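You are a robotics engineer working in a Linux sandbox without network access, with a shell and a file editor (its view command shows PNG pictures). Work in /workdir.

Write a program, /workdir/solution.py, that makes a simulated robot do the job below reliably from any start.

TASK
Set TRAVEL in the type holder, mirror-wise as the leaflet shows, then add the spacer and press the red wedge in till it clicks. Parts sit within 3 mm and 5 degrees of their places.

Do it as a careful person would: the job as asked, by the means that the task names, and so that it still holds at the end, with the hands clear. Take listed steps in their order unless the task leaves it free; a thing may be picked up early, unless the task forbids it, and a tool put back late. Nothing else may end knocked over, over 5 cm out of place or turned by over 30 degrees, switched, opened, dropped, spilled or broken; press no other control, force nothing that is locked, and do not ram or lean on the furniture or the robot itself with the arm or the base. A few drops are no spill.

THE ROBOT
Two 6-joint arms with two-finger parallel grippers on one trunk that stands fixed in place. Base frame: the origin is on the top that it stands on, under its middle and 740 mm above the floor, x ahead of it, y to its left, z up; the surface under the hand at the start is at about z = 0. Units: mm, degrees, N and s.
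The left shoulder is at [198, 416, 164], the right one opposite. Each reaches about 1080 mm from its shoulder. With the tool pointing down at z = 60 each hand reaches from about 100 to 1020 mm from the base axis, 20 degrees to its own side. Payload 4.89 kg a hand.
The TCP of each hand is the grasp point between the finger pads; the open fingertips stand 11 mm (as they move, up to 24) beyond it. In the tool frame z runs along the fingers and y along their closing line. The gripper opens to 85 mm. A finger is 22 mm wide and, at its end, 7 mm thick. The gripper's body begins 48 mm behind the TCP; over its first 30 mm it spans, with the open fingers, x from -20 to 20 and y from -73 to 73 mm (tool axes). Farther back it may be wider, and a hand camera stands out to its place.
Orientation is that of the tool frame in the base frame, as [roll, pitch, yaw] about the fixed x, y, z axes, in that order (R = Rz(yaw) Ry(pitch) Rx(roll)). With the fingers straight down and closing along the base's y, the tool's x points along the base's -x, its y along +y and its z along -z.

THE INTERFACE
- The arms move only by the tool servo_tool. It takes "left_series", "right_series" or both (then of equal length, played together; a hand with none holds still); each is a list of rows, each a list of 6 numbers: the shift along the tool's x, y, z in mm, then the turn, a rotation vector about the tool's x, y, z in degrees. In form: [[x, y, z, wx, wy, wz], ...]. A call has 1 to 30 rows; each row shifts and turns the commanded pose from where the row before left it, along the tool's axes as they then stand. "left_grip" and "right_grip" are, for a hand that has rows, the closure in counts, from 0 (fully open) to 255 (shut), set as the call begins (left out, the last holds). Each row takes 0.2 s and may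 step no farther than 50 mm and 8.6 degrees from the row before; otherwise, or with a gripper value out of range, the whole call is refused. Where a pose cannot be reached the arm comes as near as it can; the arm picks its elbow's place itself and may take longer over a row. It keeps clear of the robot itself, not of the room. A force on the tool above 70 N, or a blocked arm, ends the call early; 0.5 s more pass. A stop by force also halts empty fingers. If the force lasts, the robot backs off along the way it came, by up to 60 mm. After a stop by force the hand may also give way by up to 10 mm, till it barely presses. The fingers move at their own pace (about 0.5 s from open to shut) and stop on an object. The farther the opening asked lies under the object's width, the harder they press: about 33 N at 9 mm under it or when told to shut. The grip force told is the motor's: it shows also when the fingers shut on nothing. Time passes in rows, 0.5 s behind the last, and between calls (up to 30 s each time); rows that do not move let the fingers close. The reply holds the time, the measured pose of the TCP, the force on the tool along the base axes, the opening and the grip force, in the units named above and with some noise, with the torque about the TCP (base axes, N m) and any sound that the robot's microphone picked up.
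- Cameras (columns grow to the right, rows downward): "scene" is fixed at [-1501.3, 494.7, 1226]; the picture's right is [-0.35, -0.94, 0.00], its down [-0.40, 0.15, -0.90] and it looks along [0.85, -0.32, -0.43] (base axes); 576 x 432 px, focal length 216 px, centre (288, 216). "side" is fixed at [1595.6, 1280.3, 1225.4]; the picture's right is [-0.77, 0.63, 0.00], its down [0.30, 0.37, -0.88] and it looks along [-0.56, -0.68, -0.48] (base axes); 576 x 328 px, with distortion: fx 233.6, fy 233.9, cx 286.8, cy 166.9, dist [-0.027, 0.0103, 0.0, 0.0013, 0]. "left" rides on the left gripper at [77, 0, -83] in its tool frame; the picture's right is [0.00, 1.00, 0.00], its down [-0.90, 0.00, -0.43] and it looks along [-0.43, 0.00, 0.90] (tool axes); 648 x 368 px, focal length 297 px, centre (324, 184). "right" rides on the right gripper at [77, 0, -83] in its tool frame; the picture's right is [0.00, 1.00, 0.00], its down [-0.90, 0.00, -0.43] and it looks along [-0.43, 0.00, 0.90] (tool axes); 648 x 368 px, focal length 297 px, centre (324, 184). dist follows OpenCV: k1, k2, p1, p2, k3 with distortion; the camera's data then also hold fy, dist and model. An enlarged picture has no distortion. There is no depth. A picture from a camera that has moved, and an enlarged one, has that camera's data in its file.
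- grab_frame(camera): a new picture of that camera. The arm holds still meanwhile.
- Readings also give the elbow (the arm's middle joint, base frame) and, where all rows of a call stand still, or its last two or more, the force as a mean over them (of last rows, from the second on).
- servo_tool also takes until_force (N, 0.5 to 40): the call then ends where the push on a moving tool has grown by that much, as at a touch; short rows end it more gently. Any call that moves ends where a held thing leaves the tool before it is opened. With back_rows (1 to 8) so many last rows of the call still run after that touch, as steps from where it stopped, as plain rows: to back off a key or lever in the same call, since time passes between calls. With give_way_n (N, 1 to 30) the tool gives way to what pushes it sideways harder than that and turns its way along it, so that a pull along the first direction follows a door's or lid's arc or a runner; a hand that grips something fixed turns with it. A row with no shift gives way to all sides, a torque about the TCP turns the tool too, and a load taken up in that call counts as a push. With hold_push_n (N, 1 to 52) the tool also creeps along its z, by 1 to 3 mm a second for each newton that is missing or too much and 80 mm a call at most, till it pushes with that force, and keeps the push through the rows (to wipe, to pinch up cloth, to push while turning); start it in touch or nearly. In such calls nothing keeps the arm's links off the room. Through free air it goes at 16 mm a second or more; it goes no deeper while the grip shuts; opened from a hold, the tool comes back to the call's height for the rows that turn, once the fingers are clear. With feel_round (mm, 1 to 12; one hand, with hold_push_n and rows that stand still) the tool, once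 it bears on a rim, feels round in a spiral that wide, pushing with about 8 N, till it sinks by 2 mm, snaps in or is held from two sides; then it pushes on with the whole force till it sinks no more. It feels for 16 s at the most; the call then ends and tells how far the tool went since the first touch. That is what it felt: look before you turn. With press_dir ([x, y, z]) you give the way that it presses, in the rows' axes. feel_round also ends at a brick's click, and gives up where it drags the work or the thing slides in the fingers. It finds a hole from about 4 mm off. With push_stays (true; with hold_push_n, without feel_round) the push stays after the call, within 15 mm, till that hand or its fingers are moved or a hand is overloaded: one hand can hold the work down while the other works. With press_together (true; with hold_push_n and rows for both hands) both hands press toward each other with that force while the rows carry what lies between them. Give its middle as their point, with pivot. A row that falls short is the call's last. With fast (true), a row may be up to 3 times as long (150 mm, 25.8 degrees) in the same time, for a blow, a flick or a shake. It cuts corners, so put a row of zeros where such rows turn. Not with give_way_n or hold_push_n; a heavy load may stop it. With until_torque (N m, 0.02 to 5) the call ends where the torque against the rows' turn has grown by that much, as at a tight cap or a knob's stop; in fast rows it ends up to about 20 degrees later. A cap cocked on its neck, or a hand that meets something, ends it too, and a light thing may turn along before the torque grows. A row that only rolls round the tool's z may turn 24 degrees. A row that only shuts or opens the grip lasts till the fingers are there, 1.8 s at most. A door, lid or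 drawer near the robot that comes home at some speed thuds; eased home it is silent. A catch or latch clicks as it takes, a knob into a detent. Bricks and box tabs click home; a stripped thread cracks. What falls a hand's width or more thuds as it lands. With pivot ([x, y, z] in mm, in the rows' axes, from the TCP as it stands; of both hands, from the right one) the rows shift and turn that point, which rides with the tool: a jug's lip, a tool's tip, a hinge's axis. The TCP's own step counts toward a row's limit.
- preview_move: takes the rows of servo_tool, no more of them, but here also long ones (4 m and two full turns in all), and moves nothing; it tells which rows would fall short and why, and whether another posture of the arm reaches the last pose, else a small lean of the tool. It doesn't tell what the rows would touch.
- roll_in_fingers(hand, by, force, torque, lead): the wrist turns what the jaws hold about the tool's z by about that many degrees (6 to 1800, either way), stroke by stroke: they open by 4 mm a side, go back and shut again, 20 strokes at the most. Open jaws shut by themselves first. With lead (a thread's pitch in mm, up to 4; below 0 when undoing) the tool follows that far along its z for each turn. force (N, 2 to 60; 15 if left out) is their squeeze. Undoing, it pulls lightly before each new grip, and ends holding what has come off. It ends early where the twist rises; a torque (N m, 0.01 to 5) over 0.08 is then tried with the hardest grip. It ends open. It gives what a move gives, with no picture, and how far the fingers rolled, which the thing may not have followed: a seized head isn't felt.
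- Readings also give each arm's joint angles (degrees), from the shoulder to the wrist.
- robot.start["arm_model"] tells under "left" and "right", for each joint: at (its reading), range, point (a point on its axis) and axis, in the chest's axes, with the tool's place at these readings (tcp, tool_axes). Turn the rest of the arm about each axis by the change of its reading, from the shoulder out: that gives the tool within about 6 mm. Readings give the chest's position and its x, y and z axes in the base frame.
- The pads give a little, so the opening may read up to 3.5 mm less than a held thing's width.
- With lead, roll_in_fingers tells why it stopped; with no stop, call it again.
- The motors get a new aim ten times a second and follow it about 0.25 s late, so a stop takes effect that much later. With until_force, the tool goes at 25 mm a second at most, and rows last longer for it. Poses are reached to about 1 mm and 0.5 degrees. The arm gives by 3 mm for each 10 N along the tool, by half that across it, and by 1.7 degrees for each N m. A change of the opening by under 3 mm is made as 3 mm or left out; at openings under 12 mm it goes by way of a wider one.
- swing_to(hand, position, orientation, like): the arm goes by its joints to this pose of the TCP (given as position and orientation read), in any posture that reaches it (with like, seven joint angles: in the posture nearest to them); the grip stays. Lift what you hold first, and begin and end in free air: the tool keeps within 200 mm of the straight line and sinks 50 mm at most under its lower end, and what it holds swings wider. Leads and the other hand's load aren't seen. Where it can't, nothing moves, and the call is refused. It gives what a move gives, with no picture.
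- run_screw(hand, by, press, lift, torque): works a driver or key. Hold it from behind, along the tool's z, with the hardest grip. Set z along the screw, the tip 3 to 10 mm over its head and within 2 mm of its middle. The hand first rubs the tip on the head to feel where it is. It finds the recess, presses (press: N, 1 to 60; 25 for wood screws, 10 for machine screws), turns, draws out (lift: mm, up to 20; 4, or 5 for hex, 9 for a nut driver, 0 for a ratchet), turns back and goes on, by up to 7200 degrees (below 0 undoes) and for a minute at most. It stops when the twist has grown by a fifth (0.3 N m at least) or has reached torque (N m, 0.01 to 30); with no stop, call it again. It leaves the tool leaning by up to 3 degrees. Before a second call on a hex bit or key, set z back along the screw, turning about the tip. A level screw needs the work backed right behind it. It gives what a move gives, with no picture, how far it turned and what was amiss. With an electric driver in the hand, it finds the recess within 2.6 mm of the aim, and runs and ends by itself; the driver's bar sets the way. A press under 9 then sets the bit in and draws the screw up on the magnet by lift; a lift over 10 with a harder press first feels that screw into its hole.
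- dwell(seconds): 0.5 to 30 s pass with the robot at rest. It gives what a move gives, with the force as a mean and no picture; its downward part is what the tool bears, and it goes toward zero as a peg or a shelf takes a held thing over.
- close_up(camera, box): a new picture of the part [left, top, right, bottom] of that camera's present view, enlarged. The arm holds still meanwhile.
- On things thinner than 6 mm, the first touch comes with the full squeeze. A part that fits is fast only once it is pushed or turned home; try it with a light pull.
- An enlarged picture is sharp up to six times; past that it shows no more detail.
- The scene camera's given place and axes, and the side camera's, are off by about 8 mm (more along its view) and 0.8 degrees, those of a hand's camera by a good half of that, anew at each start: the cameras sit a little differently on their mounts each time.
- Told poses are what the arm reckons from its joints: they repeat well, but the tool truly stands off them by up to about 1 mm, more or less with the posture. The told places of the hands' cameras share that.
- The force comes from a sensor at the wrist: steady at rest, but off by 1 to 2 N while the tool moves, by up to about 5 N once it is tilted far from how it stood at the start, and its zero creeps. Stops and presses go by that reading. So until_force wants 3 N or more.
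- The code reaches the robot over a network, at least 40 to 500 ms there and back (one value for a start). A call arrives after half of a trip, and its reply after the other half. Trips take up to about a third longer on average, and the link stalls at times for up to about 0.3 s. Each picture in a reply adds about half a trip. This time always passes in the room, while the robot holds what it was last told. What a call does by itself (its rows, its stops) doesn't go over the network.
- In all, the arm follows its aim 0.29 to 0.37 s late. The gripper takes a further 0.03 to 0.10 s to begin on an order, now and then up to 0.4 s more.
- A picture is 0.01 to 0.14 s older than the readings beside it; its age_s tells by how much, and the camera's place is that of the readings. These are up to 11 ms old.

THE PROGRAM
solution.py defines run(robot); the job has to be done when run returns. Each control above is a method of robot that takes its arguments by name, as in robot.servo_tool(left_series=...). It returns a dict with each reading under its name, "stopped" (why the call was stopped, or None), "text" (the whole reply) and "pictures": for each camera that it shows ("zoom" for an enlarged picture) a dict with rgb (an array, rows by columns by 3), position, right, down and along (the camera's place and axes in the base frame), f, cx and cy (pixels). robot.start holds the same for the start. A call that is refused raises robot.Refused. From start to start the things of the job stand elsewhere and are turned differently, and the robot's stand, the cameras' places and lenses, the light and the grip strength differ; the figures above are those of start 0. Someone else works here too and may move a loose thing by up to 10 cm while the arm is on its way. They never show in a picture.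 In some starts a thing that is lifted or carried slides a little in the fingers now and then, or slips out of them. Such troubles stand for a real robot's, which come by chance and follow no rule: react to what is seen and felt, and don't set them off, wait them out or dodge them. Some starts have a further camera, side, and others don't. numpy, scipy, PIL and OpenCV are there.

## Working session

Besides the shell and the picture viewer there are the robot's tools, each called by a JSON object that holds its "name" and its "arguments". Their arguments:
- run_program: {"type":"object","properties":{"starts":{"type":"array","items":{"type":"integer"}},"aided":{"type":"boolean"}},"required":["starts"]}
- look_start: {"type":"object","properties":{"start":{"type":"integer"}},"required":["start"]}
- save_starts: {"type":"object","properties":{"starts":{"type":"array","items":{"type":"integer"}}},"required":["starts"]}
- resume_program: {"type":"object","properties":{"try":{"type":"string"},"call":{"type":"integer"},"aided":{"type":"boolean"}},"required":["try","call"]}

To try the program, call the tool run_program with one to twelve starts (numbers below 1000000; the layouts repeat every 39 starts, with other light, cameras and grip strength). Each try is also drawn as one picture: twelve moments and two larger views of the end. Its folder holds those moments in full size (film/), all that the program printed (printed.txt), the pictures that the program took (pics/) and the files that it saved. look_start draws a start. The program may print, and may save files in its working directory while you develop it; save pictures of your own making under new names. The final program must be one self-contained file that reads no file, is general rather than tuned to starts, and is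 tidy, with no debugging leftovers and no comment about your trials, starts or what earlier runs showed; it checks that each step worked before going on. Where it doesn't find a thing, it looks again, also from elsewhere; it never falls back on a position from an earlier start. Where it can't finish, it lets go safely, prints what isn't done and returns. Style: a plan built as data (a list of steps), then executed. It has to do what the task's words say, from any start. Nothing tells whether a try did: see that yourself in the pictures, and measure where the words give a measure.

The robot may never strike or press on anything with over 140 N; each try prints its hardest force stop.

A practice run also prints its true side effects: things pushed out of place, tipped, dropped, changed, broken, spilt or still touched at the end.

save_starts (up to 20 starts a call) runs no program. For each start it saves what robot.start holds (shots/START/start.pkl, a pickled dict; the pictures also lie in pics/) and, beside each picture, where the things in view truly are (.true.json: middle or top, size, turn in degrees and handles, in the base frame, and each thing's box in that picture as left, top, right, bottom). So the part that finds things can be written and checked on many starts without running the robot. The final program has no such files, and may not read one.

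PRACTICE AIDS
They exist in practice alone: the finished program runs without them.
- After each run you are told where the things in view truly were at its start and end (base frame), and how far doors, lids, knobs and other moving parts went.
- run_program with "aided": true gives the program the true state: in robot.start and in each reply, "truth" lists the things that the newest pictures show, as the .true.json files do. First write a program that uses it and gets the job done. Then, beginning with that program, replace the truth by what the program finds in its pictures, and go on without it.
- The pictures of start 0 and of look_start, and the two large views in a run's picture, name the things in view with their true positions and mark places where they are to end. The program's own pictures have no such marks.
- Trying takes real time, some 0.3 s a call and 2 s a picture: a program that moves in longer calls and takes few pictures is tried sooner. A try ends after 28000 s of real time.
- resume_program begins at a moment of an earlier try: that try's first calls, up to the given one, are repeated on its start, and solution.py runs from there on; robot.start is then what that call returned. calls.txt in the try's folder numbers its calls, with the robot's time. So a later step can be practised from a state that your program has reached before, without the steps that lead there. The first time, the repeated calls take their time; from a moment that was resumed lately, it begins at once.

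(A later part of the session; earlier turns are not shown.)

```bash
cd /workdir && cat src/e_arm.py src/f_plan.py
```

```text
# ---------------------------------------------------------------- moving

ROW_STEP, ROW_TURN, MOST_ROWS = 36.0, 7.5, 30
TRAVEL_LEVELS = (0, 110, 150, 220, 300, 400)


def in_rows(poses, step=ROW_STEP):
    """The poses after the first, with others put between them so that each is one row from the last."""
    result = []
    for a, b in zip(poses, poses[1:]):
        six = difference(a, b)
        count = int(max(np.linalg.norm(six[:3]) / step, np.linalg.norm(six[3:]) / ROW_TURN)) + 1
        result += [a @ twist(six * k / count) for k in range(1, count + 1)]
    return result


def way_between(side, start, goal, level):
    """Up to the level, over by the joints, and down."""
    ends = [raised(end, max(level - end[2, 3], 0)) for end in (start, goal)]
    joints = [joints_for(side, end) for end in ends]
    count = int(np.abs(joints[1] - joints[0]).max() / 6) + 2
    over = [tool_at(side, angles) for angles in np.linspace(*joints, count)]
    for tool, height in zip(over, np.linspace(ends[0][2, 3], ends[1][2, 3], count)):
        tool[2, 3] = height
    return in_rows([start] + over + [goal])


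def detours(side, start, goal):
    """Ways that lead by a point aside."""
    chance, joints = np.random.default_rng(0), [joints_for(side, end) for end in (start, goal)]
    for _ in range(200):
        aside = tool_at(side, joints[0] + chance.uniform(0.1, 0.9) * (joints[1] - joints[0]))
        aside = shift(*chance.normal(0, 130, 2), chance.uniform(110, 400) - aside[2, 3]) @ aside
        first, second = chance.uniform(0, aside[2, 3], 2)
        yield way_between(side, start, aside, first) + way_between(side, aside, goal, second)


def safest_way(side, start, goal, danger, climbing):
    """The way with the least danger, and of those the lowest; a detour only where no direct way is safe."""
    direct = [way_between(side, start, goal, level) for level in TRAVEL_LEVELS]
    unavoidable, best, least = 3 * (danger(start) + danger(goal)) + 20, None, np.inf
    for number, way in enumerate(itertools.chain(direct, detours(side, start, goal))):
        effort = climbing * sum(tool[2, 3] for tool in way)
        costs = itertools.takewhile(lambda cost: cost < least, itertools.accumulate(map(danger, way), initial=effort))
        if len(costs := list(costs)) > len(way):
            best, least, safe = way, costs[-1], costs[-1] - effort < unavoidable
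        if safe and number >= len(direct) - 1:
            break
    return best


class Arm:
    """One arm with its gripper and camera.  aim is the pose that it has been told to hold."""

    def __init__(self, robot, side):
        self.robot, self.side = robot, side
        self.correction, self.calibrated, self.sounds = np.zeros(6), False, set()
        self.read(robot.start)
        self.aim = self.tool

    def read(self, reply):
        rotation = Rotation.from_euler('xyz', reply[self.side + '_orientation'], degrees=True)
        self.tool = pose(rotation.as_matrix(), reply[self.side + '_position'])
        self.force = np.array(reply[self.side + '_wrist_force'])
        self.opening = reply[self.side + '_gripper_width']
        self.sounds.add(str(reply.get('heard')))

    def send(self, poses, opening=None, **options):
        """One call of the servo; gives why it was stopped, if it was."""
        options[self.side + '_series'] = [difference(a, b).tolist() for a, b in zip([self.aim] + poses, poses)]
        if opening is not None:
            options[self.side + '_grip'] = int(np.clip(round(3 * (FULL_OPENING - opening)), 0, 255))
        try:
            reply = self.robot.servo_tool(**options)
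        except self.robot.Refused as refusal:
            raise Trouble(f'a move was refused: {refusal}')
        self.read(reply)
        self.aim = self.tool if reply['stopped'] else poses[-1]
        return reply['stopped']

    def follow(self, poses, opening=None, touch=None):
        """Run through the poses; with touch (N), end at a touch and tell whether there was one."""
        for first in range(0, len(poses), MOST_ROWS):
            stopped = self.send(poses[first:first + MOST_ROWS], opening, **({'until_force': touch} if touch else {}))
            if stopped and touch and 'force on the tool' in stopped:
                return True
            miss = difference(self.aim, self.tool)
            if stopped or np.linalg.norm(miss[:3]) > (10 if touch else 6) or np.linalg.norm(miss[3:]) > 2.5:
                self.aim = self.tool
                raise Trouble(stopped) if stopped else OutOfReach('the arm fell short of its aim')
            self.aim = self.aim @ twist(0.4 * miss)
        return False

    def line(self, goal, step=ROW_STEP, **options):
        return self.follow(in_rows([self.aim, goal], step), **options)

    def grip(self, opening):
        self.follow([self.aim], opening)

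    def travel(self, goal, room, opening=None, load=np.empty((0, 3))):
        """Go to the goal by a way that keeps clear; load is what it holds, in the tool frame."""
        outline, snags = np.vstack([hand_points(round(max(self.opening, opening or 0))), load]), []

        def danger(tool):
            reach, gap, intrusion = room.margins(self.side, tool, outline)
            return (10 * np.clip(6 - reach, 0, 100) + 20 * max(8 - gap, 0) + 3 * max(intrusion + 10, 0)
                    + 300 * sum(np.linalg.norm(difference(tool, snag)) < 30 for snag in snags))

        while len(snags) < 4:
            way = safest_way(self.side, self.aim, goal, danger, 0.02 if len(load) else 0.0001)
            with contextlib.suppress(OutOfReach):
                return self.follow(way, opening)
            reached = np.argmin([np.linalg.norm(difference(self.tool, tool)) for tool in way])
            if reached >= len(way) - 2:
                break
            snags.append(way[reached + 1])
            with contextlib.suppress(OutOfReach):
                self.line(way[max(reached - 1, 0)])
        raise OutOfReach('the arm cannot get there')

    def visit(self, view, room):
        """Go as near to that view as the arm can."""
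        with contextlib.suppress(OutOfReach):
            self.travel(view, room, FULL_OPENING)

    def look(self):
        data = self.robot.grab_frame(camera=self.side)['pictures'][self.side]
        return Picture(data, self.correction, self.tool, self.opening)

    def close_up(self, points, margin):
        """An enlarged picture of these points and a margin (mm) round them."""
        eye = self.tool @ CAMERA_POSE @ twist(self.correction)
        local = apply(np.linalg.inv(eye), points)
        depth = np.maximum(local[:, 2:], 20)
        low = (PICTURE_SIZE / 2 + FOCAL * (local[:, :2] - margin) / depth).min(0)
        high = (PICTURE_SIZE / 2 + FOCAL * (local[:, :2] + margin) / depth).max(0)
        half = PICTURE_SIZE / 2 * np.clip(((high - low) / PICTURE_SIZE).max(), 1 / 6, 1)
        middle = np.clip((low + high) / 2, half, PICTURE_SIZE - half)
        reply = self.robot.close_up(camera=self.side, box=np.r_[middle - half, middle + half].tolist())
        return Picture(reply['pictures']['zoom'], self.correction, self.tool, self.opening)

    def views_of(self, point, room, count, distances=(200, 300)):
        """Poses from which to see the point, as unlike each other as can be, in the order of the wrist's roll."""
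        for care in CARES:
            poses = [looking_at(point, distance, heading, pitch) for distance in distances
                     for pitch in (0, -12, CAMERA_PITCH) for heading in range(0, 360, 30)]
            poses = [tool for tool in poses if room.allows(self.side, tool, FULL_OPENING, care._replace(gap=15))]
            if len(poses) >= count:
                break
        traits = np.array([np.r_[(point - apply(tool, CAMERA)) / 150, tool[:3, 1] / 2] for tool in poses])
        chosen = [0] if poses else []
        while len(chosen) < min(count, len(poses)):
            chosen.append(cdist(traits, traits[chosen]).min(1).argmax())
        return sorted((poses[k] for k in chosen), key=lambda tool: joints_for(self.side, tool)[5])


# ---------------------------------------------------------------- choosing grips

HOVER = 50.0
FINGER_ROOM = 8.0
STEEPEST_GRIP = 62.0
Grasp = namedtuple('Grasp', 'tool width cost')
Move = namedtuple('Move', 'side start grasp goal')


def grasp_within(part, approach, closing, limits, asides, cost):
    """The grip from that way whose pads cover most of the part and keep within the (normal, least) limits."""
    axes = np.column_stack([np.cross(closing, approach), closing, approach])
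    width = np.ptp(part.corners @ closing)
    aside, depth = (grid.ravel() for grid in np.meshgrid(asides, np.arange(-10, 3.1, 0.25)))
    tcp = part.middle + np.outer(aside, axes[:, 0]) + np.outer(depth - tip_reach(width), approach)
    pad, inner = pad_points(width, 1.0) @ axes.T, (part.inner - part.middle) @ axes
    cover = ((np.abs(inner[:, 0] - aside[:, None]) < PAD_WIDTH / 2) & (inner[:, 2] < depth[:, None])).mean(1)
    for normal, least in limits:
        cover[tcp @ normal + (pad @ normal).min() < least] = 0
    best = np.argmax(cover + 0.001 * (depth - np.abs(aside)))
    if cover[best] < 0.12:
        return None
    return Grasp(pose(axes, tcp[best]), width, cost + 100 * max(0.3 - cover[best], 0))


@functools.lru_cache(None)
def setting_grasps(part):
    """Grips that leave the pads clear of the rim and of the part before, upright or leaning along the channel."""
    grasps = []
    for lean, side in itertools.product(range(-40, 41, 10), (1, -1)):
        clear = apply(turn('y', max(lean, 0)), (-1, 0, 0))
        limits = [(UP, CHANNEL_DEPTH + 2), (clear, clear @ (part.width / 2, 0, BODY_HEIGHT + RELIEF) + 0.5)]
        grasps.append(grasp_within(part, apply(turn('y', lean), -UP), np.array([0, side, 0]), limits,
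                                   np.arange(-15, 15.1, 0.25), abs(lean)))
    return [grasp for grasp in grasps if grasp]


@functools.lru_cache(None)
def turning_grasps(part, face, onto):
    """Grips that take the part off one face and put it down on the same or a neighbouring one."""
    downs, grasps = np.array([part.faces[face], part.faces[onto]]), []
    limits = [(-down, 2.5 - (part.corners @ down).max()) for down in downs]
    swing = angle_between(*downs) / 2
    for closing in part.closings:
        if swing > 55 or np.abs(downs @ closing).max() > 0.01:
            continue
        for tilt, aside in itertools.product(range(-45, 46, 15), (0, 5, -5, 9, -9)):
            if swing + abs(tilt) < STEEPEST_GRIP:
                approach = apply(twist(np.r_[0, 0, 0, closing * tilt]), downs.sum(0) / np.linalg.norm(downs.sum(0)))
                grasps.append(grasp_within(part, approach, closing, limits, [aside], swing + abs(tilt) + abs(aside)))
    return [grasp for grasp in grasps if grasp]


def pressing_poses(point):
    """Poses that put the lowest part of the shut fingertips on the point, with their lean."""
    for lean, heading in itertools.product((0, 15, -15, 30, -30, 45, -45), range(0, 360, 30)):
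        tool = tool_pose((0, 0, 0), heading, lean)
        tips = apply(tool, pad_points(0, 1.0))
        yield shift(*(point - tips[tips[:, 2] < tips[:, 2].min() + 0.1].mean(0))) @ tool, abs(lean)


class Planner:
    """Chooses the next move of one part: straight to its place, or first to a free spot for a new grip."""

    def __init__(self, scene, part, side, failures):
        self.scene, self.part, self.failures = scene, part, failures
        self.room, self.spots = scene.room(part), scene.free_spots(part)
        self.sides = {name: 0 if name == side else 14 for name in MIRROR}
        self.care, self.settings, self.stages = CARES[0], [], {}

    def can_reach(self, side, tool, opening):
        """Whether the hand can come down to that pose, and has not failed there twice."""
        if -tool[2, 2] < np.cos(np.radians(STEEPEST_GRIP)) or abs(tool[2, 1]) > 0.3:
            return False
        misses = [difference(tool, failed) for name, failed in self.failures if name == side]
        return (sum(np.linalg.norm(miss) < 8 for miss in misses) < 2
                and all(self.room.allows(side, raised(tool, height), opening, self.care) for height in (0, HOVER)))

    def can_grip(self, side, at, grasp):
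        return self.can_reach(side, at @ grasp.tool, grasp.width + FINGER_ROOM)

    def by_cost(self, grasps):
        return sorted(((grasp.cost + extra, side, grasp) for grasp in grasps for side, extra in self.sides.items()),
                      key=lambda option: option[0])

    def rests(self, face):
        """Poses on the free spots with that face down."""
        return [self.part.resting(self.part.faces[face], *spot, yaw, self.scene.table)
                for spot in self.spots for yaw in range(0, 360, 30)]

    def good_rests(self, face, stops):
        """Those rests from which the part gets to its place with that many more stops."""
        if (face, stops) not in self.stages:
            self.stages[face, stops] = [at for at in self.rests(face) if self.move_from(at, stops)]
        return self.stages[face, stops]

    def move_from(self, at, stops):
        """The first move of a way to the part's place with that many stops, or None."""
        part = self.part
        if stops == 0:
            return next((Move(side, at @ alike, grasp, None) for _, side, grasp in self.settings
                         for alike in part.alike if self.can_grip(side, at @ alike, grasp)), None)
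        face = part.face_down(at)
        for onto in range(len(part.faces)):
            grasps = turning_grasps(part, face, onto)
            if grasps and (goals := self.good_rests(onto, stops - 1)):
                for _, side, grasp in self.by_cost(grasps):
                    if self.can_grip(side, at, grasp):
                        for goal in goals:
                            if self.can_grip(side, goal, grasp):
                                return Move(side, at, grasp, goal)
        return None

    def next_move(self):
        place = self.scene.holder @ self.part.place
        for self.care in CARES:
            options = [option for option in self.by_cost(setting_grasps(self.part))
                       if self.can_grip(option[1], place, option[2])]
            if options:
                self.settings = [option for option in options if option[0] < options[0][0] + 16]
                break
        for self.care in CARES:
            self.stages = {}
            for stops in range(3):
                if move := self.move_from(self.scene.places[self.part], stops):
                    return move
        raise Trouble('no grip will take it to its place')

    def way_down(self, side, grasp, face):
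        """A free spot where the part can be left with this grip."""
        for self.care in CARES:
            for at in self.rests(face):
                if self.can_grip(side, at, grasp):
                    return at
        raise Trouble('there is no room to put it down')

    def press(self, point):
        """The hand and the pose with which to press on the point."""
        options = [(lean + extra, side, tool) for tool, lean in pressing_poses(point)
                   for side, extra in self.sides.items()]
        for self.care in CARES:
            for _, side, tool in sorted(options, key=lambda option: option[0]):
                if self.can_reach(side, tool, 0):
                    return side, tool
        raise Trouble('neither hand can get at it')
```

```bash
cd /workdir && cat src/g_look.py src/h_job.py
```

```text
# ---------------------------------------------------------------- finding things

SURVEY_HEIGHT = 400.0
SURVEY_VIEWS = [tool_pose((x, y, SURVEY_HEIGHT), heading, CAMERA_PITCH) for x, y, heading in (
    (330, 700, 180), (380, 450, 180), (320, 130, 180), (150, 190, 160), (470, 280, 180), (300, 0, 210),
    (430, 600, 230), (150, 720, 230), (400, 200, 120))]
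VIEW_BEHIND = PARKED['right'] @ turn('y', 55)
GOOD_FIT, LEGIBLE = 0.7, 0.48


class Finder:
    """The two arms, of which one works while the other is parked, and what they find with their cameras."""

    def __init__(self, robot, parts):
        self.arms = {side: Arm(robot, side) for side in MIRROR}
        self.arm, self.scene = self.arms['left'], Scene()
        self.parts, self.letters = parts, [part for part in parts if part.outlines]

    def use(self, side):
        if self.arm.side != side:
            self.arm.travel(PARKED[self.arm.side], self.scene.room())
            self.arm = self.arms[side]
        if not self.arm.calibrated:
            self.calibrate([], 0.5)

    def look_from(self, view):
        """A wide picture from there, which also goes into the map."""
        self.arm.visit(view, self.scene.room())
        self.scene.pictures.append(self.arm.look())
        return self.scene.pictures[-1]

    def find_holder(self):
        scene, found = self.scene, []
        for arm in self.arms.values():
            arm.line(raised(arm.aim, SURVEY_HEIGHT - arm.aim[2, 3]))
        self.arms['right'].visit(VIEW_BEHIND, scene.room())
        scene.pictures.append(self.arms['right'].look())
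        self.arms['right'].travel(PARKED['right'], scene.room())
        for number, view in enumerate(SURVEY_VIEWS):
            picture = self.look_from(view)
            for guess, score in holder_guesses(picture):
                if score > 3 and (fit := rim_in(picture, guess)).share > 0.8:
                    found.append((score, guess, (picture, picture.project(apply(fit.at, RIM_CORNERS)))))
            if found and number >= 2:
                break
        else:
            raise Trouble('the holder is not to be seen')
        guess = max(found, key=lambda entry: entry[0])[1]
        sightings = [sighting for _, at, sighting in found if np.linalg.norm(difference(guess, at)) < 40]
        scene.holder = fit_camera(sightings, guess, 30, self.arm.correction)
        scene.chart()
        self.calibrate(sightings, 30)

    def calibrate(self, sightings, doubt):
        """Look at the holder from several sides to learn how this hand's camera sits on its mount."""
        arm, scene, known, sharp = self.arm, self.scene, self.scene.holder, 0
        for count in (4, 7):
            for view in arm.views_of(known[:3, 3], scene.room(), count):
                self.look_from(view)
                picture = arm.close_up(apply(scene.holder, RIM_CORNERS), 22)
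                fit = rim_in(picture, scene.holder)
                corners = apply(fit.at, RIM_CORNERS)
                if fit.share > 0.75 and picture.shows(corners).all():
                    sightings.append((picture, picture.project(corners)))
                    scene.holder, sharp = fit_camera(sightings, known, doubt, arm.correction), sharp + 1
            if min(sharp, len(sightings)) >= 3:
                arm.calibrated = True
                return scene.chart()
        raise Trouble('the holder does not show clearly enough')

    def find(self, parts, near=()):
        """Look for those of the parts whose places are not known: first near the points, then everywhere."""
        scene = self.scene
        views = [(self.arm.side, view) for point in near for view in self.arm.views_of(point, scene.room(), 2, [300])]
        for side, view in views + [('left', view) for view in SURVEY_VIEWS[1:] + SURVEY_VIEWS[:1]]:
            missing = [part for part in parts if part not in scene.places]
            if not missing:
                break
            self.use(side)
            wide = self.look_from(view)
            if not near and any(part.outlines for part in missing):
                self.read_letters(wide)
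            hints = [(part, hint) for part in missing if part not in scene.places and (near or not part.outlines)
                     for hint in self.hints(wide, part)]
            scene.chart()
            for part, hint in hints:
                if part not in scene.places:
                    self.inspect(part, hint)
        scene.chart()
        if missing := [part.name for part in parts if part not in scene.places]:
            raise Trouble('not found: ' + ', '.join(missing))

    def close_ups(self, wide, part, covered, count):
        """The likeliest points for such a part in the wide picture, each with a close-up that shows it."""
        level, pictures = self.scene.table + part.height * 0.7, []
        for pixel in spots(wide, part, level, self.scene.holder_hulls() + self.scene.part_hulls() + covered)[:count]:
            point = wide.on_level(pixel, level)
            around = point + box_corners((-13, -13, -10), (13, 13, 8))
            if wide.shows(around).all():
                if not any(picture.shows(around).all() for picture in pictures):
                    pictures.append(self.arm.close_up(around, 25))
                yield point, max(pictures, key=lambda picture: picture.shows(around).sum())

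    def read_letters(self, wide):
        """Note the letters that stand in the type case."""
        scene, support = self.scene, self.scene.table + CASE_FLOOR
        for point, picture in self.close_ups(wide, self.letters[0], [], 16):
            fits = {part: match_resting([picture], part, point, part.faces[:1], support) for part in self.letters}
            part = max(fits, key=lambda part: legibility(picture, part, fits[part].at))
            others = [hull for hull in scene.spares if np.linalg.norm(hull.mean(0)[:2] - point[:2]) > 14]
            if legibility(picture, part, fits[part].at) > LEGIBLE:
                scene.places.setdefault(part, fits[part].at)
                scene.spares = others
            else:
                part = max(fits, key=lambda part: fits[part].share)
                body = refine([picture], part.body_edges, fits[part].at, (2, 2, 0, 0, 0, 8))
                if body.share < 0.55:
                    continue
                scene.spares = others + [grown(apply(body.at, part.corners), 1.5)]
            scene.case.append(grown(apply(fits[part].at, part.corners), 70))

    def hints(self, wide, part):
        """Points where a close-up shows something of the part's shape, lying any way up."""
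        scene = self.scene
        fits = [match_resting([picture], part, point, part.faces, scene.table, scene.room().hides)
                for point, picture in self.close_ups(wide, part, scene.spares, 3)]
        return [apply(fit.at, part.middle) for fit in sorted(fits, key=lambda fit: -fit.share) if fit.share > 0.6]

    def inspect(self, part, point):
        """Look at the point from several sides and note the part if it is there."""
        scene, pictures = self.scene, []
        for view in self.arm.views_of(point, scene.room(), 3):
            self.look_from(view)
            pictures.append(self.arm.close_up(point[None], 28))
        if pictures:
            fit = max((match_resting(pictures, part, point, part.faces, scene.table + support, scene.room().hides)
                       for support in (0, CASE_FLOOR)), key=lambda fit: fit.evidence)
            if any(self.confirms(picture, part, fit) for picture in pictures):
                scene.places[part] = fit.at

    @staticmethod
    def confirms(picture, part, fit):
        face_up = part.outlines and fit.at[2, 2] > 0.9
        return legibility(picture, part, fit.at) > LEGIBLE - 0.08 if face_up else fit.share > GOOD_FIT

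    def resight(self, part, expected, picture=None):
        """Note where the part is if it shows at or close to that pose, and tell whether it does."""
        picture = picture or self.arm.close_up(apply(expected, part.corners), 10)
        pivot, hidden = shift(*apply(expected, part.middle)), self.scene.room(part).hides
        poses = [pivot @ turn('z', yaw) @ np.linalg.inv(pivot) @ expected for yaw in range(-15, 16, 5)]
        fit = match([picture], part, poses, 7.5, hidden)
        if self.confirms(picture, part, fit):
            self.scene.places[part] = fit.at
            return True
        return False


# ---------------------------------------------------------------- doing the job

SETTING_GAP = 3.0
OVER_SLOT = 36.0
HARDEST_PRESS = 58.0
SQUEEZE = 12.0


class Job(Finder):
    """The skills that the plan is made of."""

    def __init__(self, robot, parts):
        super().__init__(robot, parts)
        self.held, self.working_at, self.failures, self.traces = None, None, [], {}
        self.surveyed, self.disturbed, self.checked, self.clicked = False, False, 0, False

    def planner(self, part):
        return Planner(self.scene, part, self.arm.side, self.failures)

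    def survey(self):
        self.find(self.parts)
        self.surveyed = True

    def lose(self, part, *points):
        """Forget where the part is, but keep the points near which to look for it."""
        self.scene.places.pop(part, None)
        self.traces[part] = [np.r_[point[:2], self.scene.table + 10] for point in points]

    def expect(self, part, at, what):
        if not self.resight(part, at):
            self.lose(part, at[:3, 3])
            raise Trouble(what)

    def advance(self, part):
        """Move the part one leg of the way to its place."""
        if self.disturbed:
            self.check_row(self.parts.index(part))
        if part not in self.scene.places:
            self.find([part], self.traces[part])
        if self.scene.is_set(part, 4.5):
            return
        self.checked = min(self.checked, self.parts.index(part))
        move = self.planner(part).next_move()
        self.use(move.side)
        self.pick(part, move.start, move.grasp)
        if move.goal is None:
            self.insert(part, move.grasp)
        else:
            self.put_down(part, move.grasp, move.goal)

    def carry(self, at):
        """Bring the held part to that pose and note how it sits in the fingers; give the picture and the fit."""
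        arm, (part, grasp, taken_from) = self.arm, self.held
        arm.travel(at @ grasp.tool, self.scene.room(part), load=apply(np.linalg.inv(grasp.tool), part.corners))
        self.check_grip()
        at, middle = arm.tool @ np.linalg.inv(grasp.tool), shift(*part.middle)
        picture = arm.close_up(apply(at, part.corners), 32)
        fit = match_held(picture, part, at, arm.tool)
        slid = difference(at @ middle, fit.at @ middle)
        if seen := fit.share > GOOD_FIT and np.linalg.norm(slid[3:]) < 18:
            if np.linalg.norm(slid[:3]) < 2.5 and np.linalg.norm(slid[3:]) < 5:
                slid = np.r_[grasp.tool[:3, 1] * (grasp.tool[:3, 1] @ slid[:3]), 0, 0, 0]
            grasp = grasp._replace(tool=middle @ np.linalg.inv(middle @ twist(slid)) @ grasp.tool)
            self.held = part, grasp, taken_from
        return picture, grasp, seen

    def grips(self):
        return -3.6 < self.arm.opening - self.held[1].width < 1.5

    def check_grip(self):
        if not self.grips():
            raise Trouble(f'the fingers are {self.arm.opening:.1f} mm apart: the part is not squarely between them')

    def pick(self, part, at, grasp):
        arm, opening = self.arm, grasp.width + FINGER_ROOM
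        self.working_at = at @ grasp.tool
        arm.travel(raised(self.working_at, HOVER), self.scene.room(), opening)
        self.expect(part, at, 'it is no longer where it was')
        miss, at = difference(at, self.scene.places[part]), self.scene.places[part]
        if np.linalg.norm(miss[:3]) > 4 or np.linalg.norm(miss[3:]) > 5:
            raise Trouble('it has shifted')
        tool = at @ grasp.tool
        arm.follow(in_rows([arm.aim, raised(tool, HOVER), raised(tool, 30)], 20))
        if arm.line(tool, step=5, touch=5):
            self.lose(part, at[:3, 3])
            raise Trouble('the fingers met something on the way down')
        self.held = part, grasp, at
        arm.grip(grasp.width - SQUEEZE)
        self.check_grip()
        aside = shift(*self.scene.room(part).way_out(apply(at, part.inner), apply(tool, hand_points(round(grasp.width)))))
        arm.follow(in_rows([arm.aim, raised(tool, 3), aside @ raised(tool, 3), aside @ raised(tool, HOVER)], 15))
        self.check_grip()

    def release(self, part, grasp, at):
        """Let go, rise and see that the part stays."""
        self.arm.grip(grasp.width + FINGER_ROOM - 1)
        self.held, self.scene.places[part] = None, at
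        self.arm.line(raised(self.arm.aim, HOVER), step=15)
        self.expect(part, at, 'it did not stay as it was put')

    def put_down(self, part, grasp, at, anyhow=False):
        arm, self.working_at = self.arm, at @ grasp.tool
        _, slid, _ = self.carry(raised(at, HOVER))
        if self.scene.room(part).allows(arm.side, at @ slid.tool, grasp.width + FINGER_ROOM, CARES[2]):
            grasp = slid
        arm.follow(in_rows([arm.aim, raised(at @ grasp.tool, HOVER), raised(at @ grasp.tool, 16)], 20))
        arm.line(raised(at @ grasp.tool, -3), step=2, touch=4)
        if not anyhow and arm.tool[2, 3] > (at @ grasp.tool)[2, 3] + 7:
            raise Trouble('the hand met something before the part stood')
        self.release(part, grasp, at)

    def slot(self, part):
        """Where the part comes to stand, in the holder's frame, behind the one before it."""
        index = self.parts.index(part)
        if index == 0:
            return part.place
        before = self.parts[index - 1]
        seen = apply(np.linalg.inv(self.scene.holder) @ self.scene.places[before], before.middle)
        return shift(min(seen[0] - before.place[0, 3], 0), 0, 0) @ part.place

    def insert(self, part, grasp):
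        """Lower the part into the channel, a little short of its place, and slide it up to the row."""
        arm, is_wedge = self.arm, part is self.parts[-1]
        short = shift(-SETTING_GAP, 0, 0) @ self.slot(part)
        self.working_at = self.scene.holder @ part.place @ grasp.tool
        picture, grasp, seen = self.carry(raised(self.scene.holder @ short, OVER_SLOT))
        if not seen:
            raise Trouble('it has slid too far in the fingers')
        short = short @ grasp.tool
        rim = refine([picture], RIM_EDGES, self.scene.holder, (0.3, 1.5, 0, 0, 0, 0.5))
        holder = rim.at if rim.share > 0.5 else self.scene.holder
        along = holder[:3, 0]
        arm.sounds.clear()
        if is_wedge:
            if arm.line(raised(holder @ short, CHANNEL_DEPTH + 3), step=3, touch=5):
                raise Trouble('it met something above the channel')
            self.slide(along, SETTING_GAP + 8)
            start = shift(*(-0.4 * along)) @ arm.aim
        else:
            start = raised(holder @ short, OVER_SLOT - 6)
        self.lower(start, (holder @ short)[2, 3], holder[:3, 1])
        if not is_wedge:
            arm.line(raised(arm.aim, 0.5))
            self.slide(along, SETTING_GAP + 7 + part.place[0, 3] - self.slot(part)[0, 3])
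        self.release(part, grasp, holder @ part.place)

    def slide(self, along, farthest):
        if not self.arm.line(shift(*(farthest * along)) @ self.arm.aim, step=2, touch=4):
            raise Trouble('it did not come up against the row')

    def lower(self, start, floor, across):
        """Go down till the tool is at the floor's height; where the rim is in the way, try a little aside."""
        arm = self.arm
        for aside in (0, 0.6, -0.6, 1.2, -1.2):
            top = shift(*(aside * across)) @ start
            arm.follow(in_rows([arm.aim, raised(arm.aim, top[2, 3] - arm.aim[2, 3]), top], 10))
            arm.line(raised(top, floor - 2.5 - top[2, 3]), step=3, touch=5)
            above = arm.tool[2, 3] - floor
            if above < 7.5:
                return
            if above > CHANNEL_DEPTH + 5:
                break
            start = raised(start, floor + above + 4 - start[2, 3])
        raise Trouble(f'it stopped {above:.0f} mm above the bottom of the channel')

    def check_row(self, count):
        """See that the first so many parts stand in their places."""
        scene, unseen = self.scene, self.parts[:count]
        self.disturbed = False
        for view in self.arm.views_of(scene.holder[:3, 3], scene.room(), 4):
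            if unseen:
                self.arm.visit(view, scene.room())
                picture = self.arm.close_up(apply(scene.holder, RIM_CORNERS), 8)
                unseen = [part for part in unseen
                          if not (self.resight(part, scene.holder @ part.place, picture) and scene.is_set(part, 4.5))]
        for part in unseen:
            self.lose(part, scene.holder[:3, 3])
        if unseen:
            raise Trouble('not in place: ' + ', '.join(part.name for part in unseen))
        self.checked = count

    def press(self, wedge):
        """Push on the wedge's head with the shut fingers till it clicks."""
        if 'snap' not in self.arm.sounds:
            head = apply(self.scene.places[wedge], (0, 0, wedge.height))
            side, self.working_at = self.planner(wedge).press(head)
            self.use(side)
            arm, tool = self.arm, self.working_at
            arm.travel(raised(tool, HOVER), self.scene.room(), 0)
            self.expect(wedge, self.scene.places[wedge], 'the wedge is no longer in its place')
            tool = shift(*(apply(self.scene.places[wedge], (0, 0, wedge.height)) - head)) @ tool
            arm.line(raised(tool, 8), step=20)
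            arm.sounds.clear()
            idle = arm.force[2]
            for _ in range(30):
                if 'snap' in arm.sounds or abs(arm.force[2] - idle) > HARDEST_PRESS or arm.send([raised(arm.aim, -1.5)]):
                    break
            arm.line(raised(tool, HOVER), step=15)
        self.clicked = 'snap' in self.arm.sounds
        if not self.clicked:
            raise Trouble('it did not click')

    def recover(self):
        """After a trouble: rise clear, and put down whatever is still in the hand."""
        arm = self.arm
        if self.working_at is not None:
            self.failures.append((arm.side, self.working_at))
        self.working_at = None
        if self.held:
            part, grasp, taken_from = self.held
            self.disturbed = self.disturbed or np.linalg.norm(arm.tool[:2, 3] - self.scene.holder[:2, 3]) < 150
            if not self.grips() and (arm.opening < grasp.width or arm.tool[2, 3] < (taken_from @ grasp.tool)[2, 3] + 5):
                self.let_go()
        arm.line(raised(arm.aim, max(self.scene.table + 110 - arm.aim[2, 3], 0)), step=15)
        if self.held:
            spot = self.planner(part).way_down(arm.side, grasp, part.face_down(taken_from))
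            self.put_down(part, grasp, spot, anyhow=True)

    def let_go(self):
        part, grasp, taken_from = self.held
        self.held = None
        self.lose(part, self.arm.tool[:3, 3], taken_from[:3, 3])
        self.arm.grip(max(self.arm.opening, grasp.width) + FINGER_ROOM - 1)

    def leave(self):
        """Take the hand clear; if it still holds something, first let that down where it is."""
        arm = self.arm
        if self.held:
            with contextlib.suppress(Trouble):
                arm.line(raised(arm.aim, self.scene.table - arm.aim[2, 3]), step=4, touch=5)
            self.let_go()
        arm.line(raised(arm.aim, max(self.scene.table + 150 - arm.aim[2, 3], 0)))


Step = namedtuple('Step', 'name action is_done tries')


def make_plan(job):
    *row, wedge = job.parts

    def setting(part):
        return Step(f'set the {part.name}', lambda: job.advance(part), lambda: job.scene.is_set(part, 4.5), 14)

    def checking(name, count):
        return Step(name, lambda: job.check_row(count), lambda: job.checked >= count, 4)

    return [
        Step('find the holder', job.find_holder, lambda: job.arms['left'].calibrated, 2),
        Step('find the parts', job.survey, lambda: job.surveyed, 2),
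        *[setting(part) for part in row],
        checking('check the word and the spacer', len(row)),
        setting(wedge),
        Step('press the wedge in till it clicks', lambda: job.press(wedge), lambda: job.clicked, 4),
        checking('check the locked holder', len(job.parts)),
    ]


def attempt(name, action):
    try:
        action()
        return True
    except Trouble as trouble:
        print(f'{name}: {trouble}')
        return False


def run(robot):
    job = Job(robot, make_parts())
    plan, tried = make_plan(job), Counter()
    while (step := next((step for step in plan if not step.is_done()), None)) and tried[step.name] < step.tries:
        tried[step.name] += 1
        job.working_at = None
        if not attempt(step.name, step.action) and not any(attempt('recover', job.recover) for _ in range(4)):
            attempt('let go', job.leave)
    attempt('take the hands clear', job.leave)
    undone = [step.name for step in plan if not step.is_done()]
    print('Not done: ' + '; '.join(undone) if undone else f'{WORD} is set and the wedge has clicked in.')
```

```bash
cd /workdir && cat dev/trace.py dev/env.py dev/show.py dev/ed.py dev/lg.sh dev/mkset.py; ls dev runs | head -120; nproc; free -g
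```

```text
# ---- development tracing
import pickle, time, traceback, warnings; warnings.simplefilter("ignore")
LOG=[]; PICS=[]; JOB=[]; T0=time.time()
def note(*a): LOG.append('%6.1f '%(time.time()-T0)+' '.join(str(x) for x in a))
np.set_printoptions(suppress=True,linewidth=200,precision=2)
_pinit=Picture.__init__
def _rec(self,data,correction,tool,opening):
    _pinit(self,data,correction,tool,opening); self.n=len(PICS)
    d={k:v for k,v in data.items() if k!='rgb'}; d['png']=cv2.imencode('.png',self.rgb)[1]
    PICS.append(dict(data=d,tool=tool,opening=opening,correction=correction,side='left' if correction is JOB[0].arms['left'].correction else 'right')); note('   pic',self.n,'f',round(self.focal))
Picture.__init__=_rec
def short(x):
    if isinstance(x,Part): return x.name
    if isinstance(x,Picture): return 'pic%d'%x.n
    if isinstance(x,Fit): return 'Fit(%s %.2f %s)'%(short(x.at),x.share,x.evidence)
    if isinstance(x,Grasp): return 'G(%s w%.0f c%.0f)'%(short(x.tool),x.width,x.cost)
    if isinstance(x,np.ndarray) and x.shape==(4,4): return '%s%s'%(x[:3,3].round(1),Rotation.from_matrix(x[:3,:3]).as_euler('xyz',degrees=True).round(1))
    if isinstance(x,(list,tuple)): return '['+','.join(short(y) for y in x[:8])+']'
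    if isinstance(x,float): return '%.2f'%x
    return str(x) if not callable(x) else ''
def wrap(owner,name,after=False):
    f=owner[name] if isinstance(owner,dict) else getattr(owner,name)
    def g(*a,**k):
        args=' '.join(short(x) for x in a if not isinstance(x,(Finder,Planner,Arm)))
        if not after: note(name,args)
        r=f(*a,**k)
        if after: note('  ',name,args,'->',short(r))
        return r
    if isinstance(owner,dict): owner[name]=g
    else: setattr(owner,name,g)
for n in 'advance pick insert put_down release press check_row recover leave lose'.split(): wrap(Job,n)
for n in 'find inspect read_letters'.split(): wrap(Finder,n)
for n in 'hints resight'.split(): wrap(Finder,n,True)
wrap(Planner,'next_move',True); wrap(globals(),'rim_in',True); wrap(globals(),'fit_camera',True)
_mh=match_held
def match_held(picture,part,at,tool):
    f=_mh(picture,part,at,tool); note('   held',short(picture),part.name,'%.2f'%f.share,difference(at@shift(*part.middle),f.at@shift(*part.middle)))
    H=JOB[0].scene.holder
    if np.linalg.norm(at[:2,3]-H[:2,3])<75:
        r=refine([picture], RIM_EDGES, H, (0.3, 1.5, 0, 0, 0, 0.5)); note('   rim %.2f'%r.share,r.evidence,difference(H,r.at))
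    return f
_conf=Finder.confirms
def conf(picture,part,fit):
    r=_conf(picture,part,fit); H=JOB[0].scene.holder
    note('     confirms',short(picture),part.name,short(fit),'leg %.2f'%legibility(picture,part,fit.at) if part.outlines else '',r,difference(H@part.place,fit.at) if np.linalg.norm(fit.at[:3,3]-H[:3,3])<70 else ''); return r
Finder.confirms=staticmethod(conf)
_send=Arm.send
def send(self,poses,opening=None,**o):
    r=_send(self,poses,opening,**o); job=JOB[0]; extra=''
    if job.held and job.scene.holder is not None:
        part,grasp,_=job.held; d=difference(job.scene.holder@part.place,self.tool@np.linalg.inv(grasp.tool))
        if np.linalg.norm(d[:3])<45: extra='slot %s'%d[:3]
    note('     send',self.side,len(poses),'open',opening,o,'->',short(self.tool),'miss',difference(poses[-1],self.tool)[:3].round(1),'F',self.force,'w',self.opening,extra,r or '',self.sounds-{'None'} or '')
    return r
Arm.send=send
_att=attempt
SNAPS={}; CALLS=[0]
def snapshot():
    j=JOB[0]; sc=j.scene; nm=lambda d:{p.name:v for p,v in d.items()}
    SNAPS[CALLS[0]]=pickle.dumps(dict(holder=sc.holder,places=nm(sc.places),spares=sc.spares,case=sc.case,heights=sc.heights,bare=sc.bare,pictures=[p.n for p in sc.pictures],side=j.arm.side,
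        arms={s:(a.correction,a.calibrated,a.aim,a.sounds) for s,a in j.arms.items()},traces=nm(j.traces),flat={k:getattr(j,k) for k in ('failures','surveyed','checked','clicked')}))
def restore(j,run,call):
    d=pickle.load(open('/workdir/runs/%s/trace.pkl'%run,'rb')); s=pickle.loads(d['snaps'][call]); sc=j.scene; P={p.name:p for p in j.parts}; CALLS[0]=call
    sc.holder,sc.spares,sc.case,sc.heights,sc.bare=[s[k] for k in 'holder spares case heights bare'.split()]
    sc.places={P[k]:v for k,v in s['places'].items()}; j.traces={P[k]:v for k,v in s['traces'].items()}; j.__dict__.update(s['flat']); j.arm=j.arms[s['side']]
    for k,a in j.arms.items(): a.correction[:],a.calibrated,a.aim,a.sounds=s['arms'][k]
    for n in s['pictures']:
        e=d['pics'][n]; data=dict(e['data']); data['rgb']=cv2.imdecode(data.pop('png'),1); sc.pictures.append(Picture(data,j.arms[e['side']].correction,e['tool'],e['opening']))
class Counted:
    def __init__(s,r): s.r=r
    def __getattr__(s,k):
        v=getattr(s.r,k)
        if k in ('start','Refused'): return v
        def g(**a): CALLS[0]+=1; return v(**a)
        return g
def attempt(name,action):
    if not JOB[0].held: snapshot()
    note('STEP',name,'call',CALLS[0])
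    def act():
        try: action()
        except Trouble as e: note('TROUBLE',name,e); raise
    return _att(name,act)
_jinit=Job.__init__
def jinit(self,*a):
    JOB.append(self); _jinit(self,*a)
    if 'RESUME' in globals(): restore(self,*RESUME)
Job.__init__=jinit
_run=run
def run(robot):
    try: _run(Counted(robot))
    except Exception: note(traceback.format_exc()); print(traceback.format_exc()[-700:])
    finally:
        open('log.txt','w').write('\n'.join(LOG)); sc=JOB[0].scene
        pickle.dump(dict(snaps=SNAPS,pics=PICS,holder=sc.holder,places={p.name:a for p,a in sc.places.items()},spares=sc.spares,heights=sc.heights,bare=sc.bare),open('trace.pkl','wb'))
        print('%d pics %.0fs swing %d'%(len(PICS),time.time()-T0,sc.swing('right')))
import pickle,glob,time,sys,os
sys.path.insert(0,'/workdir/dev')
from util import m, load
for f in sorted(glob.glob('/workdir/src/*.py')): exec(compile(open(f).read(),f,'exec'))
np.set_printoptions(suppress=True,linewidth=170,precision=2)
def draw(pic,edges,at,im=None,col=(255,255,0)):
    im=pic.rgb.copy() if im is None else im
    sh,px,n=pic.edge_view(edges,at)
    for p in px: cv2.circle(im,tuple((p*8).round().astype(int)),7,col,-1,cv2.LINE_AA,3)
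    return im
def yaw_of(T): return np.degrees(np.arctan2(T[1,0],T[0,0]))
def g1(start):
    d=load(sorted(glob.glob('/workdir/runs/*_start%d/g1.pkl'%start))[-1])
    d['pics']=[(e['tag'],Picture(e['data'],d['correction'],e['tool'],e['opening'])) for e in d['log']]
    return d
G1=[1,24,3,10,23,27,13,19,35,7]
def trace(run):
    d=load(glob.glob('/workdir/runs/%s/trace.pkl'%run)[-1])
    class L:
        def __getitem__(s,k):
            e=d['pics'][k]; data=dict(e['data']); data['rgb']=cv2.imdecode(data['png'],1); return Picture(data,e['correction'],e['tool'],e['opening'])
        def __len__(s): return len(d['pics'])
    d['P']=L(); return d
def E(pos,eul): return pose(Rotation.from_euler('xyz',eul,degrees=True).as_matrix(),pos)
PS=make_parts(); PN={p.name:p for p in PS}

def reach_margin(side,tool): return Room([],0,np.full(CELLS.shape[:2],-300.),dict(left=180,right=180)).margins(side,tool,hand_points(25)).reach
exec(open('/workdir/dev/env.py').read())
d=trace(sys.argv[1]); ks=[int(k) for k in sys.argv[2:]]
m([cv2.putText(d['P'][k].rgb.copy(),str(k),(5,25),0,.8,(255,255,0),2) for k in ks],2 if len(ks)<5 else 3,s=1 if len(ks)<5 else .75)
def sub(f,a,b):
    f='/workdir/src/'+f if '/' not in f else f
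    s=open(f).read(); assert s.count(a)==1,(f,s.count(a),a); open(f,'w').write(s.replace(a,b))
def between(f,a,b,new):
    f='/workdir/src/'+f if '/' not in f else f
    s=open(f).read(); assert s.count(a)==1,(f,s.count(a),a); i=s.index(a); j=s.index(b,i+1) if b else len(s); open(f,'w').write(s[:i]+new+s[j:])
#!/bin/bash
# compact log: dev/lg.sh RUN from to
sed -n "$2,$3p" /workdir/runs/$1/log.txt | grep -v "    pic \|  resight" | sed -e 's/stopped in row \([0-9]*\) ([a-z]* hand): /STOP /; s/; the commanded.*//; s/the force on the tool changed.*/touch/; s/ miss \[[^]]*\]//; s/open None //; s/{} //; s/until_force/uf/; s/  */ /g; s/\[ /[/g; s/\. / /g; s/\.\]/]/g' | cut -c1-190
exec(open('/workdir/dev/env.py').read())
import re
num=r'\[([^\]]*)\]\[([^\]]*)\]'
def fl(s): return [float(x) for x in s.split()]
out=[]
for f in sorted(glob.glob('runs/02[2-5]*/log.txt')):
    run=f.split('/')[1]
    for n,l in enumerate(open(f)):
        mm=re.search(r'confirms pic(\d+) (\w+) Fit\('+num+r' ([\d.]+) (\S+)\) (leg \S+)? ?(True|False)',l)
        if mm: out.append(dict(run=run,line=n+1,pic=int(mm[1]),part=mm[2],at=E(fl(mm[3]),fl(mm[4])),share=float(mm[5]),ok=mm[8]=='True'))
print(len(out),Counter((e['part'],e['ok']) for e in out))
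pickle.dump(out,open('dev/confirms.pkl','wb'))
dev:
arm0.py
cal1.pkl
cal10.pkl
cal13.pkl
cal19.pkl
cal23.pkl
cal24.pkl
cal27.pkl
cal3.pkl
cal35.pkl
cal7.pkl
confirms.pkl
ed.py
env.py
explore1.py
explore2.py
explore3.py
explore4.py
explore5.py
explore6.py
explore7.py
fit_mast.py
fit_reach.py
fit_reach2.py
fit_reach3.py
fit_self.py
fit_self2.py
gather1.py
glyphs.pkl
lg.sh
lib.py
look1.py
lq.pkl
m1.py
m2.py
m3.py
m4.py
m5.py
m6.py
meas.py
mkset.py
mont.py
phys1.py
phys2.py
phys3.py
phys4.py
probe2.py
probe3.py
probe4.py
reach.pkl
self.pkl
show.py
t_cal.py
t_chart.py
t_held.py
t_held2.py
t_held3.py
t_holder.py
t_kin.py
t_match.py
t_match2.py
t_plan.py
t_reach.py
t_spots.py
trace.py
util.py
x32.pkl
x32b.pkl

runs:
003_start4
004_start32
005_start32
006_start32
007_start0
007_start1
007_start2
008_start23
008_start24
008_start27
009_start24
010_start24
011_start32
012_start32
013_start32
014_start32
015_start32
016_start32
017_start32
018_start24
019_start1
019_start24
020_start10
020_start13
020_start19
020_start23
020_start27
020_start3
020_start35
020_start7
021_start3
022_start0
022_start1
022_start13
022_start3
023_start0
023_start1
024_start0
024_start10
024_start13
024_start24
024_start35
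024_start7
025_start1
025_start10
025_start19
025_start23
025_start24
025_start27
2
               total        used        free      shared  buff/cache   available
Mem:               3           0           3           0           0           3
Swap:              0           0           0
```

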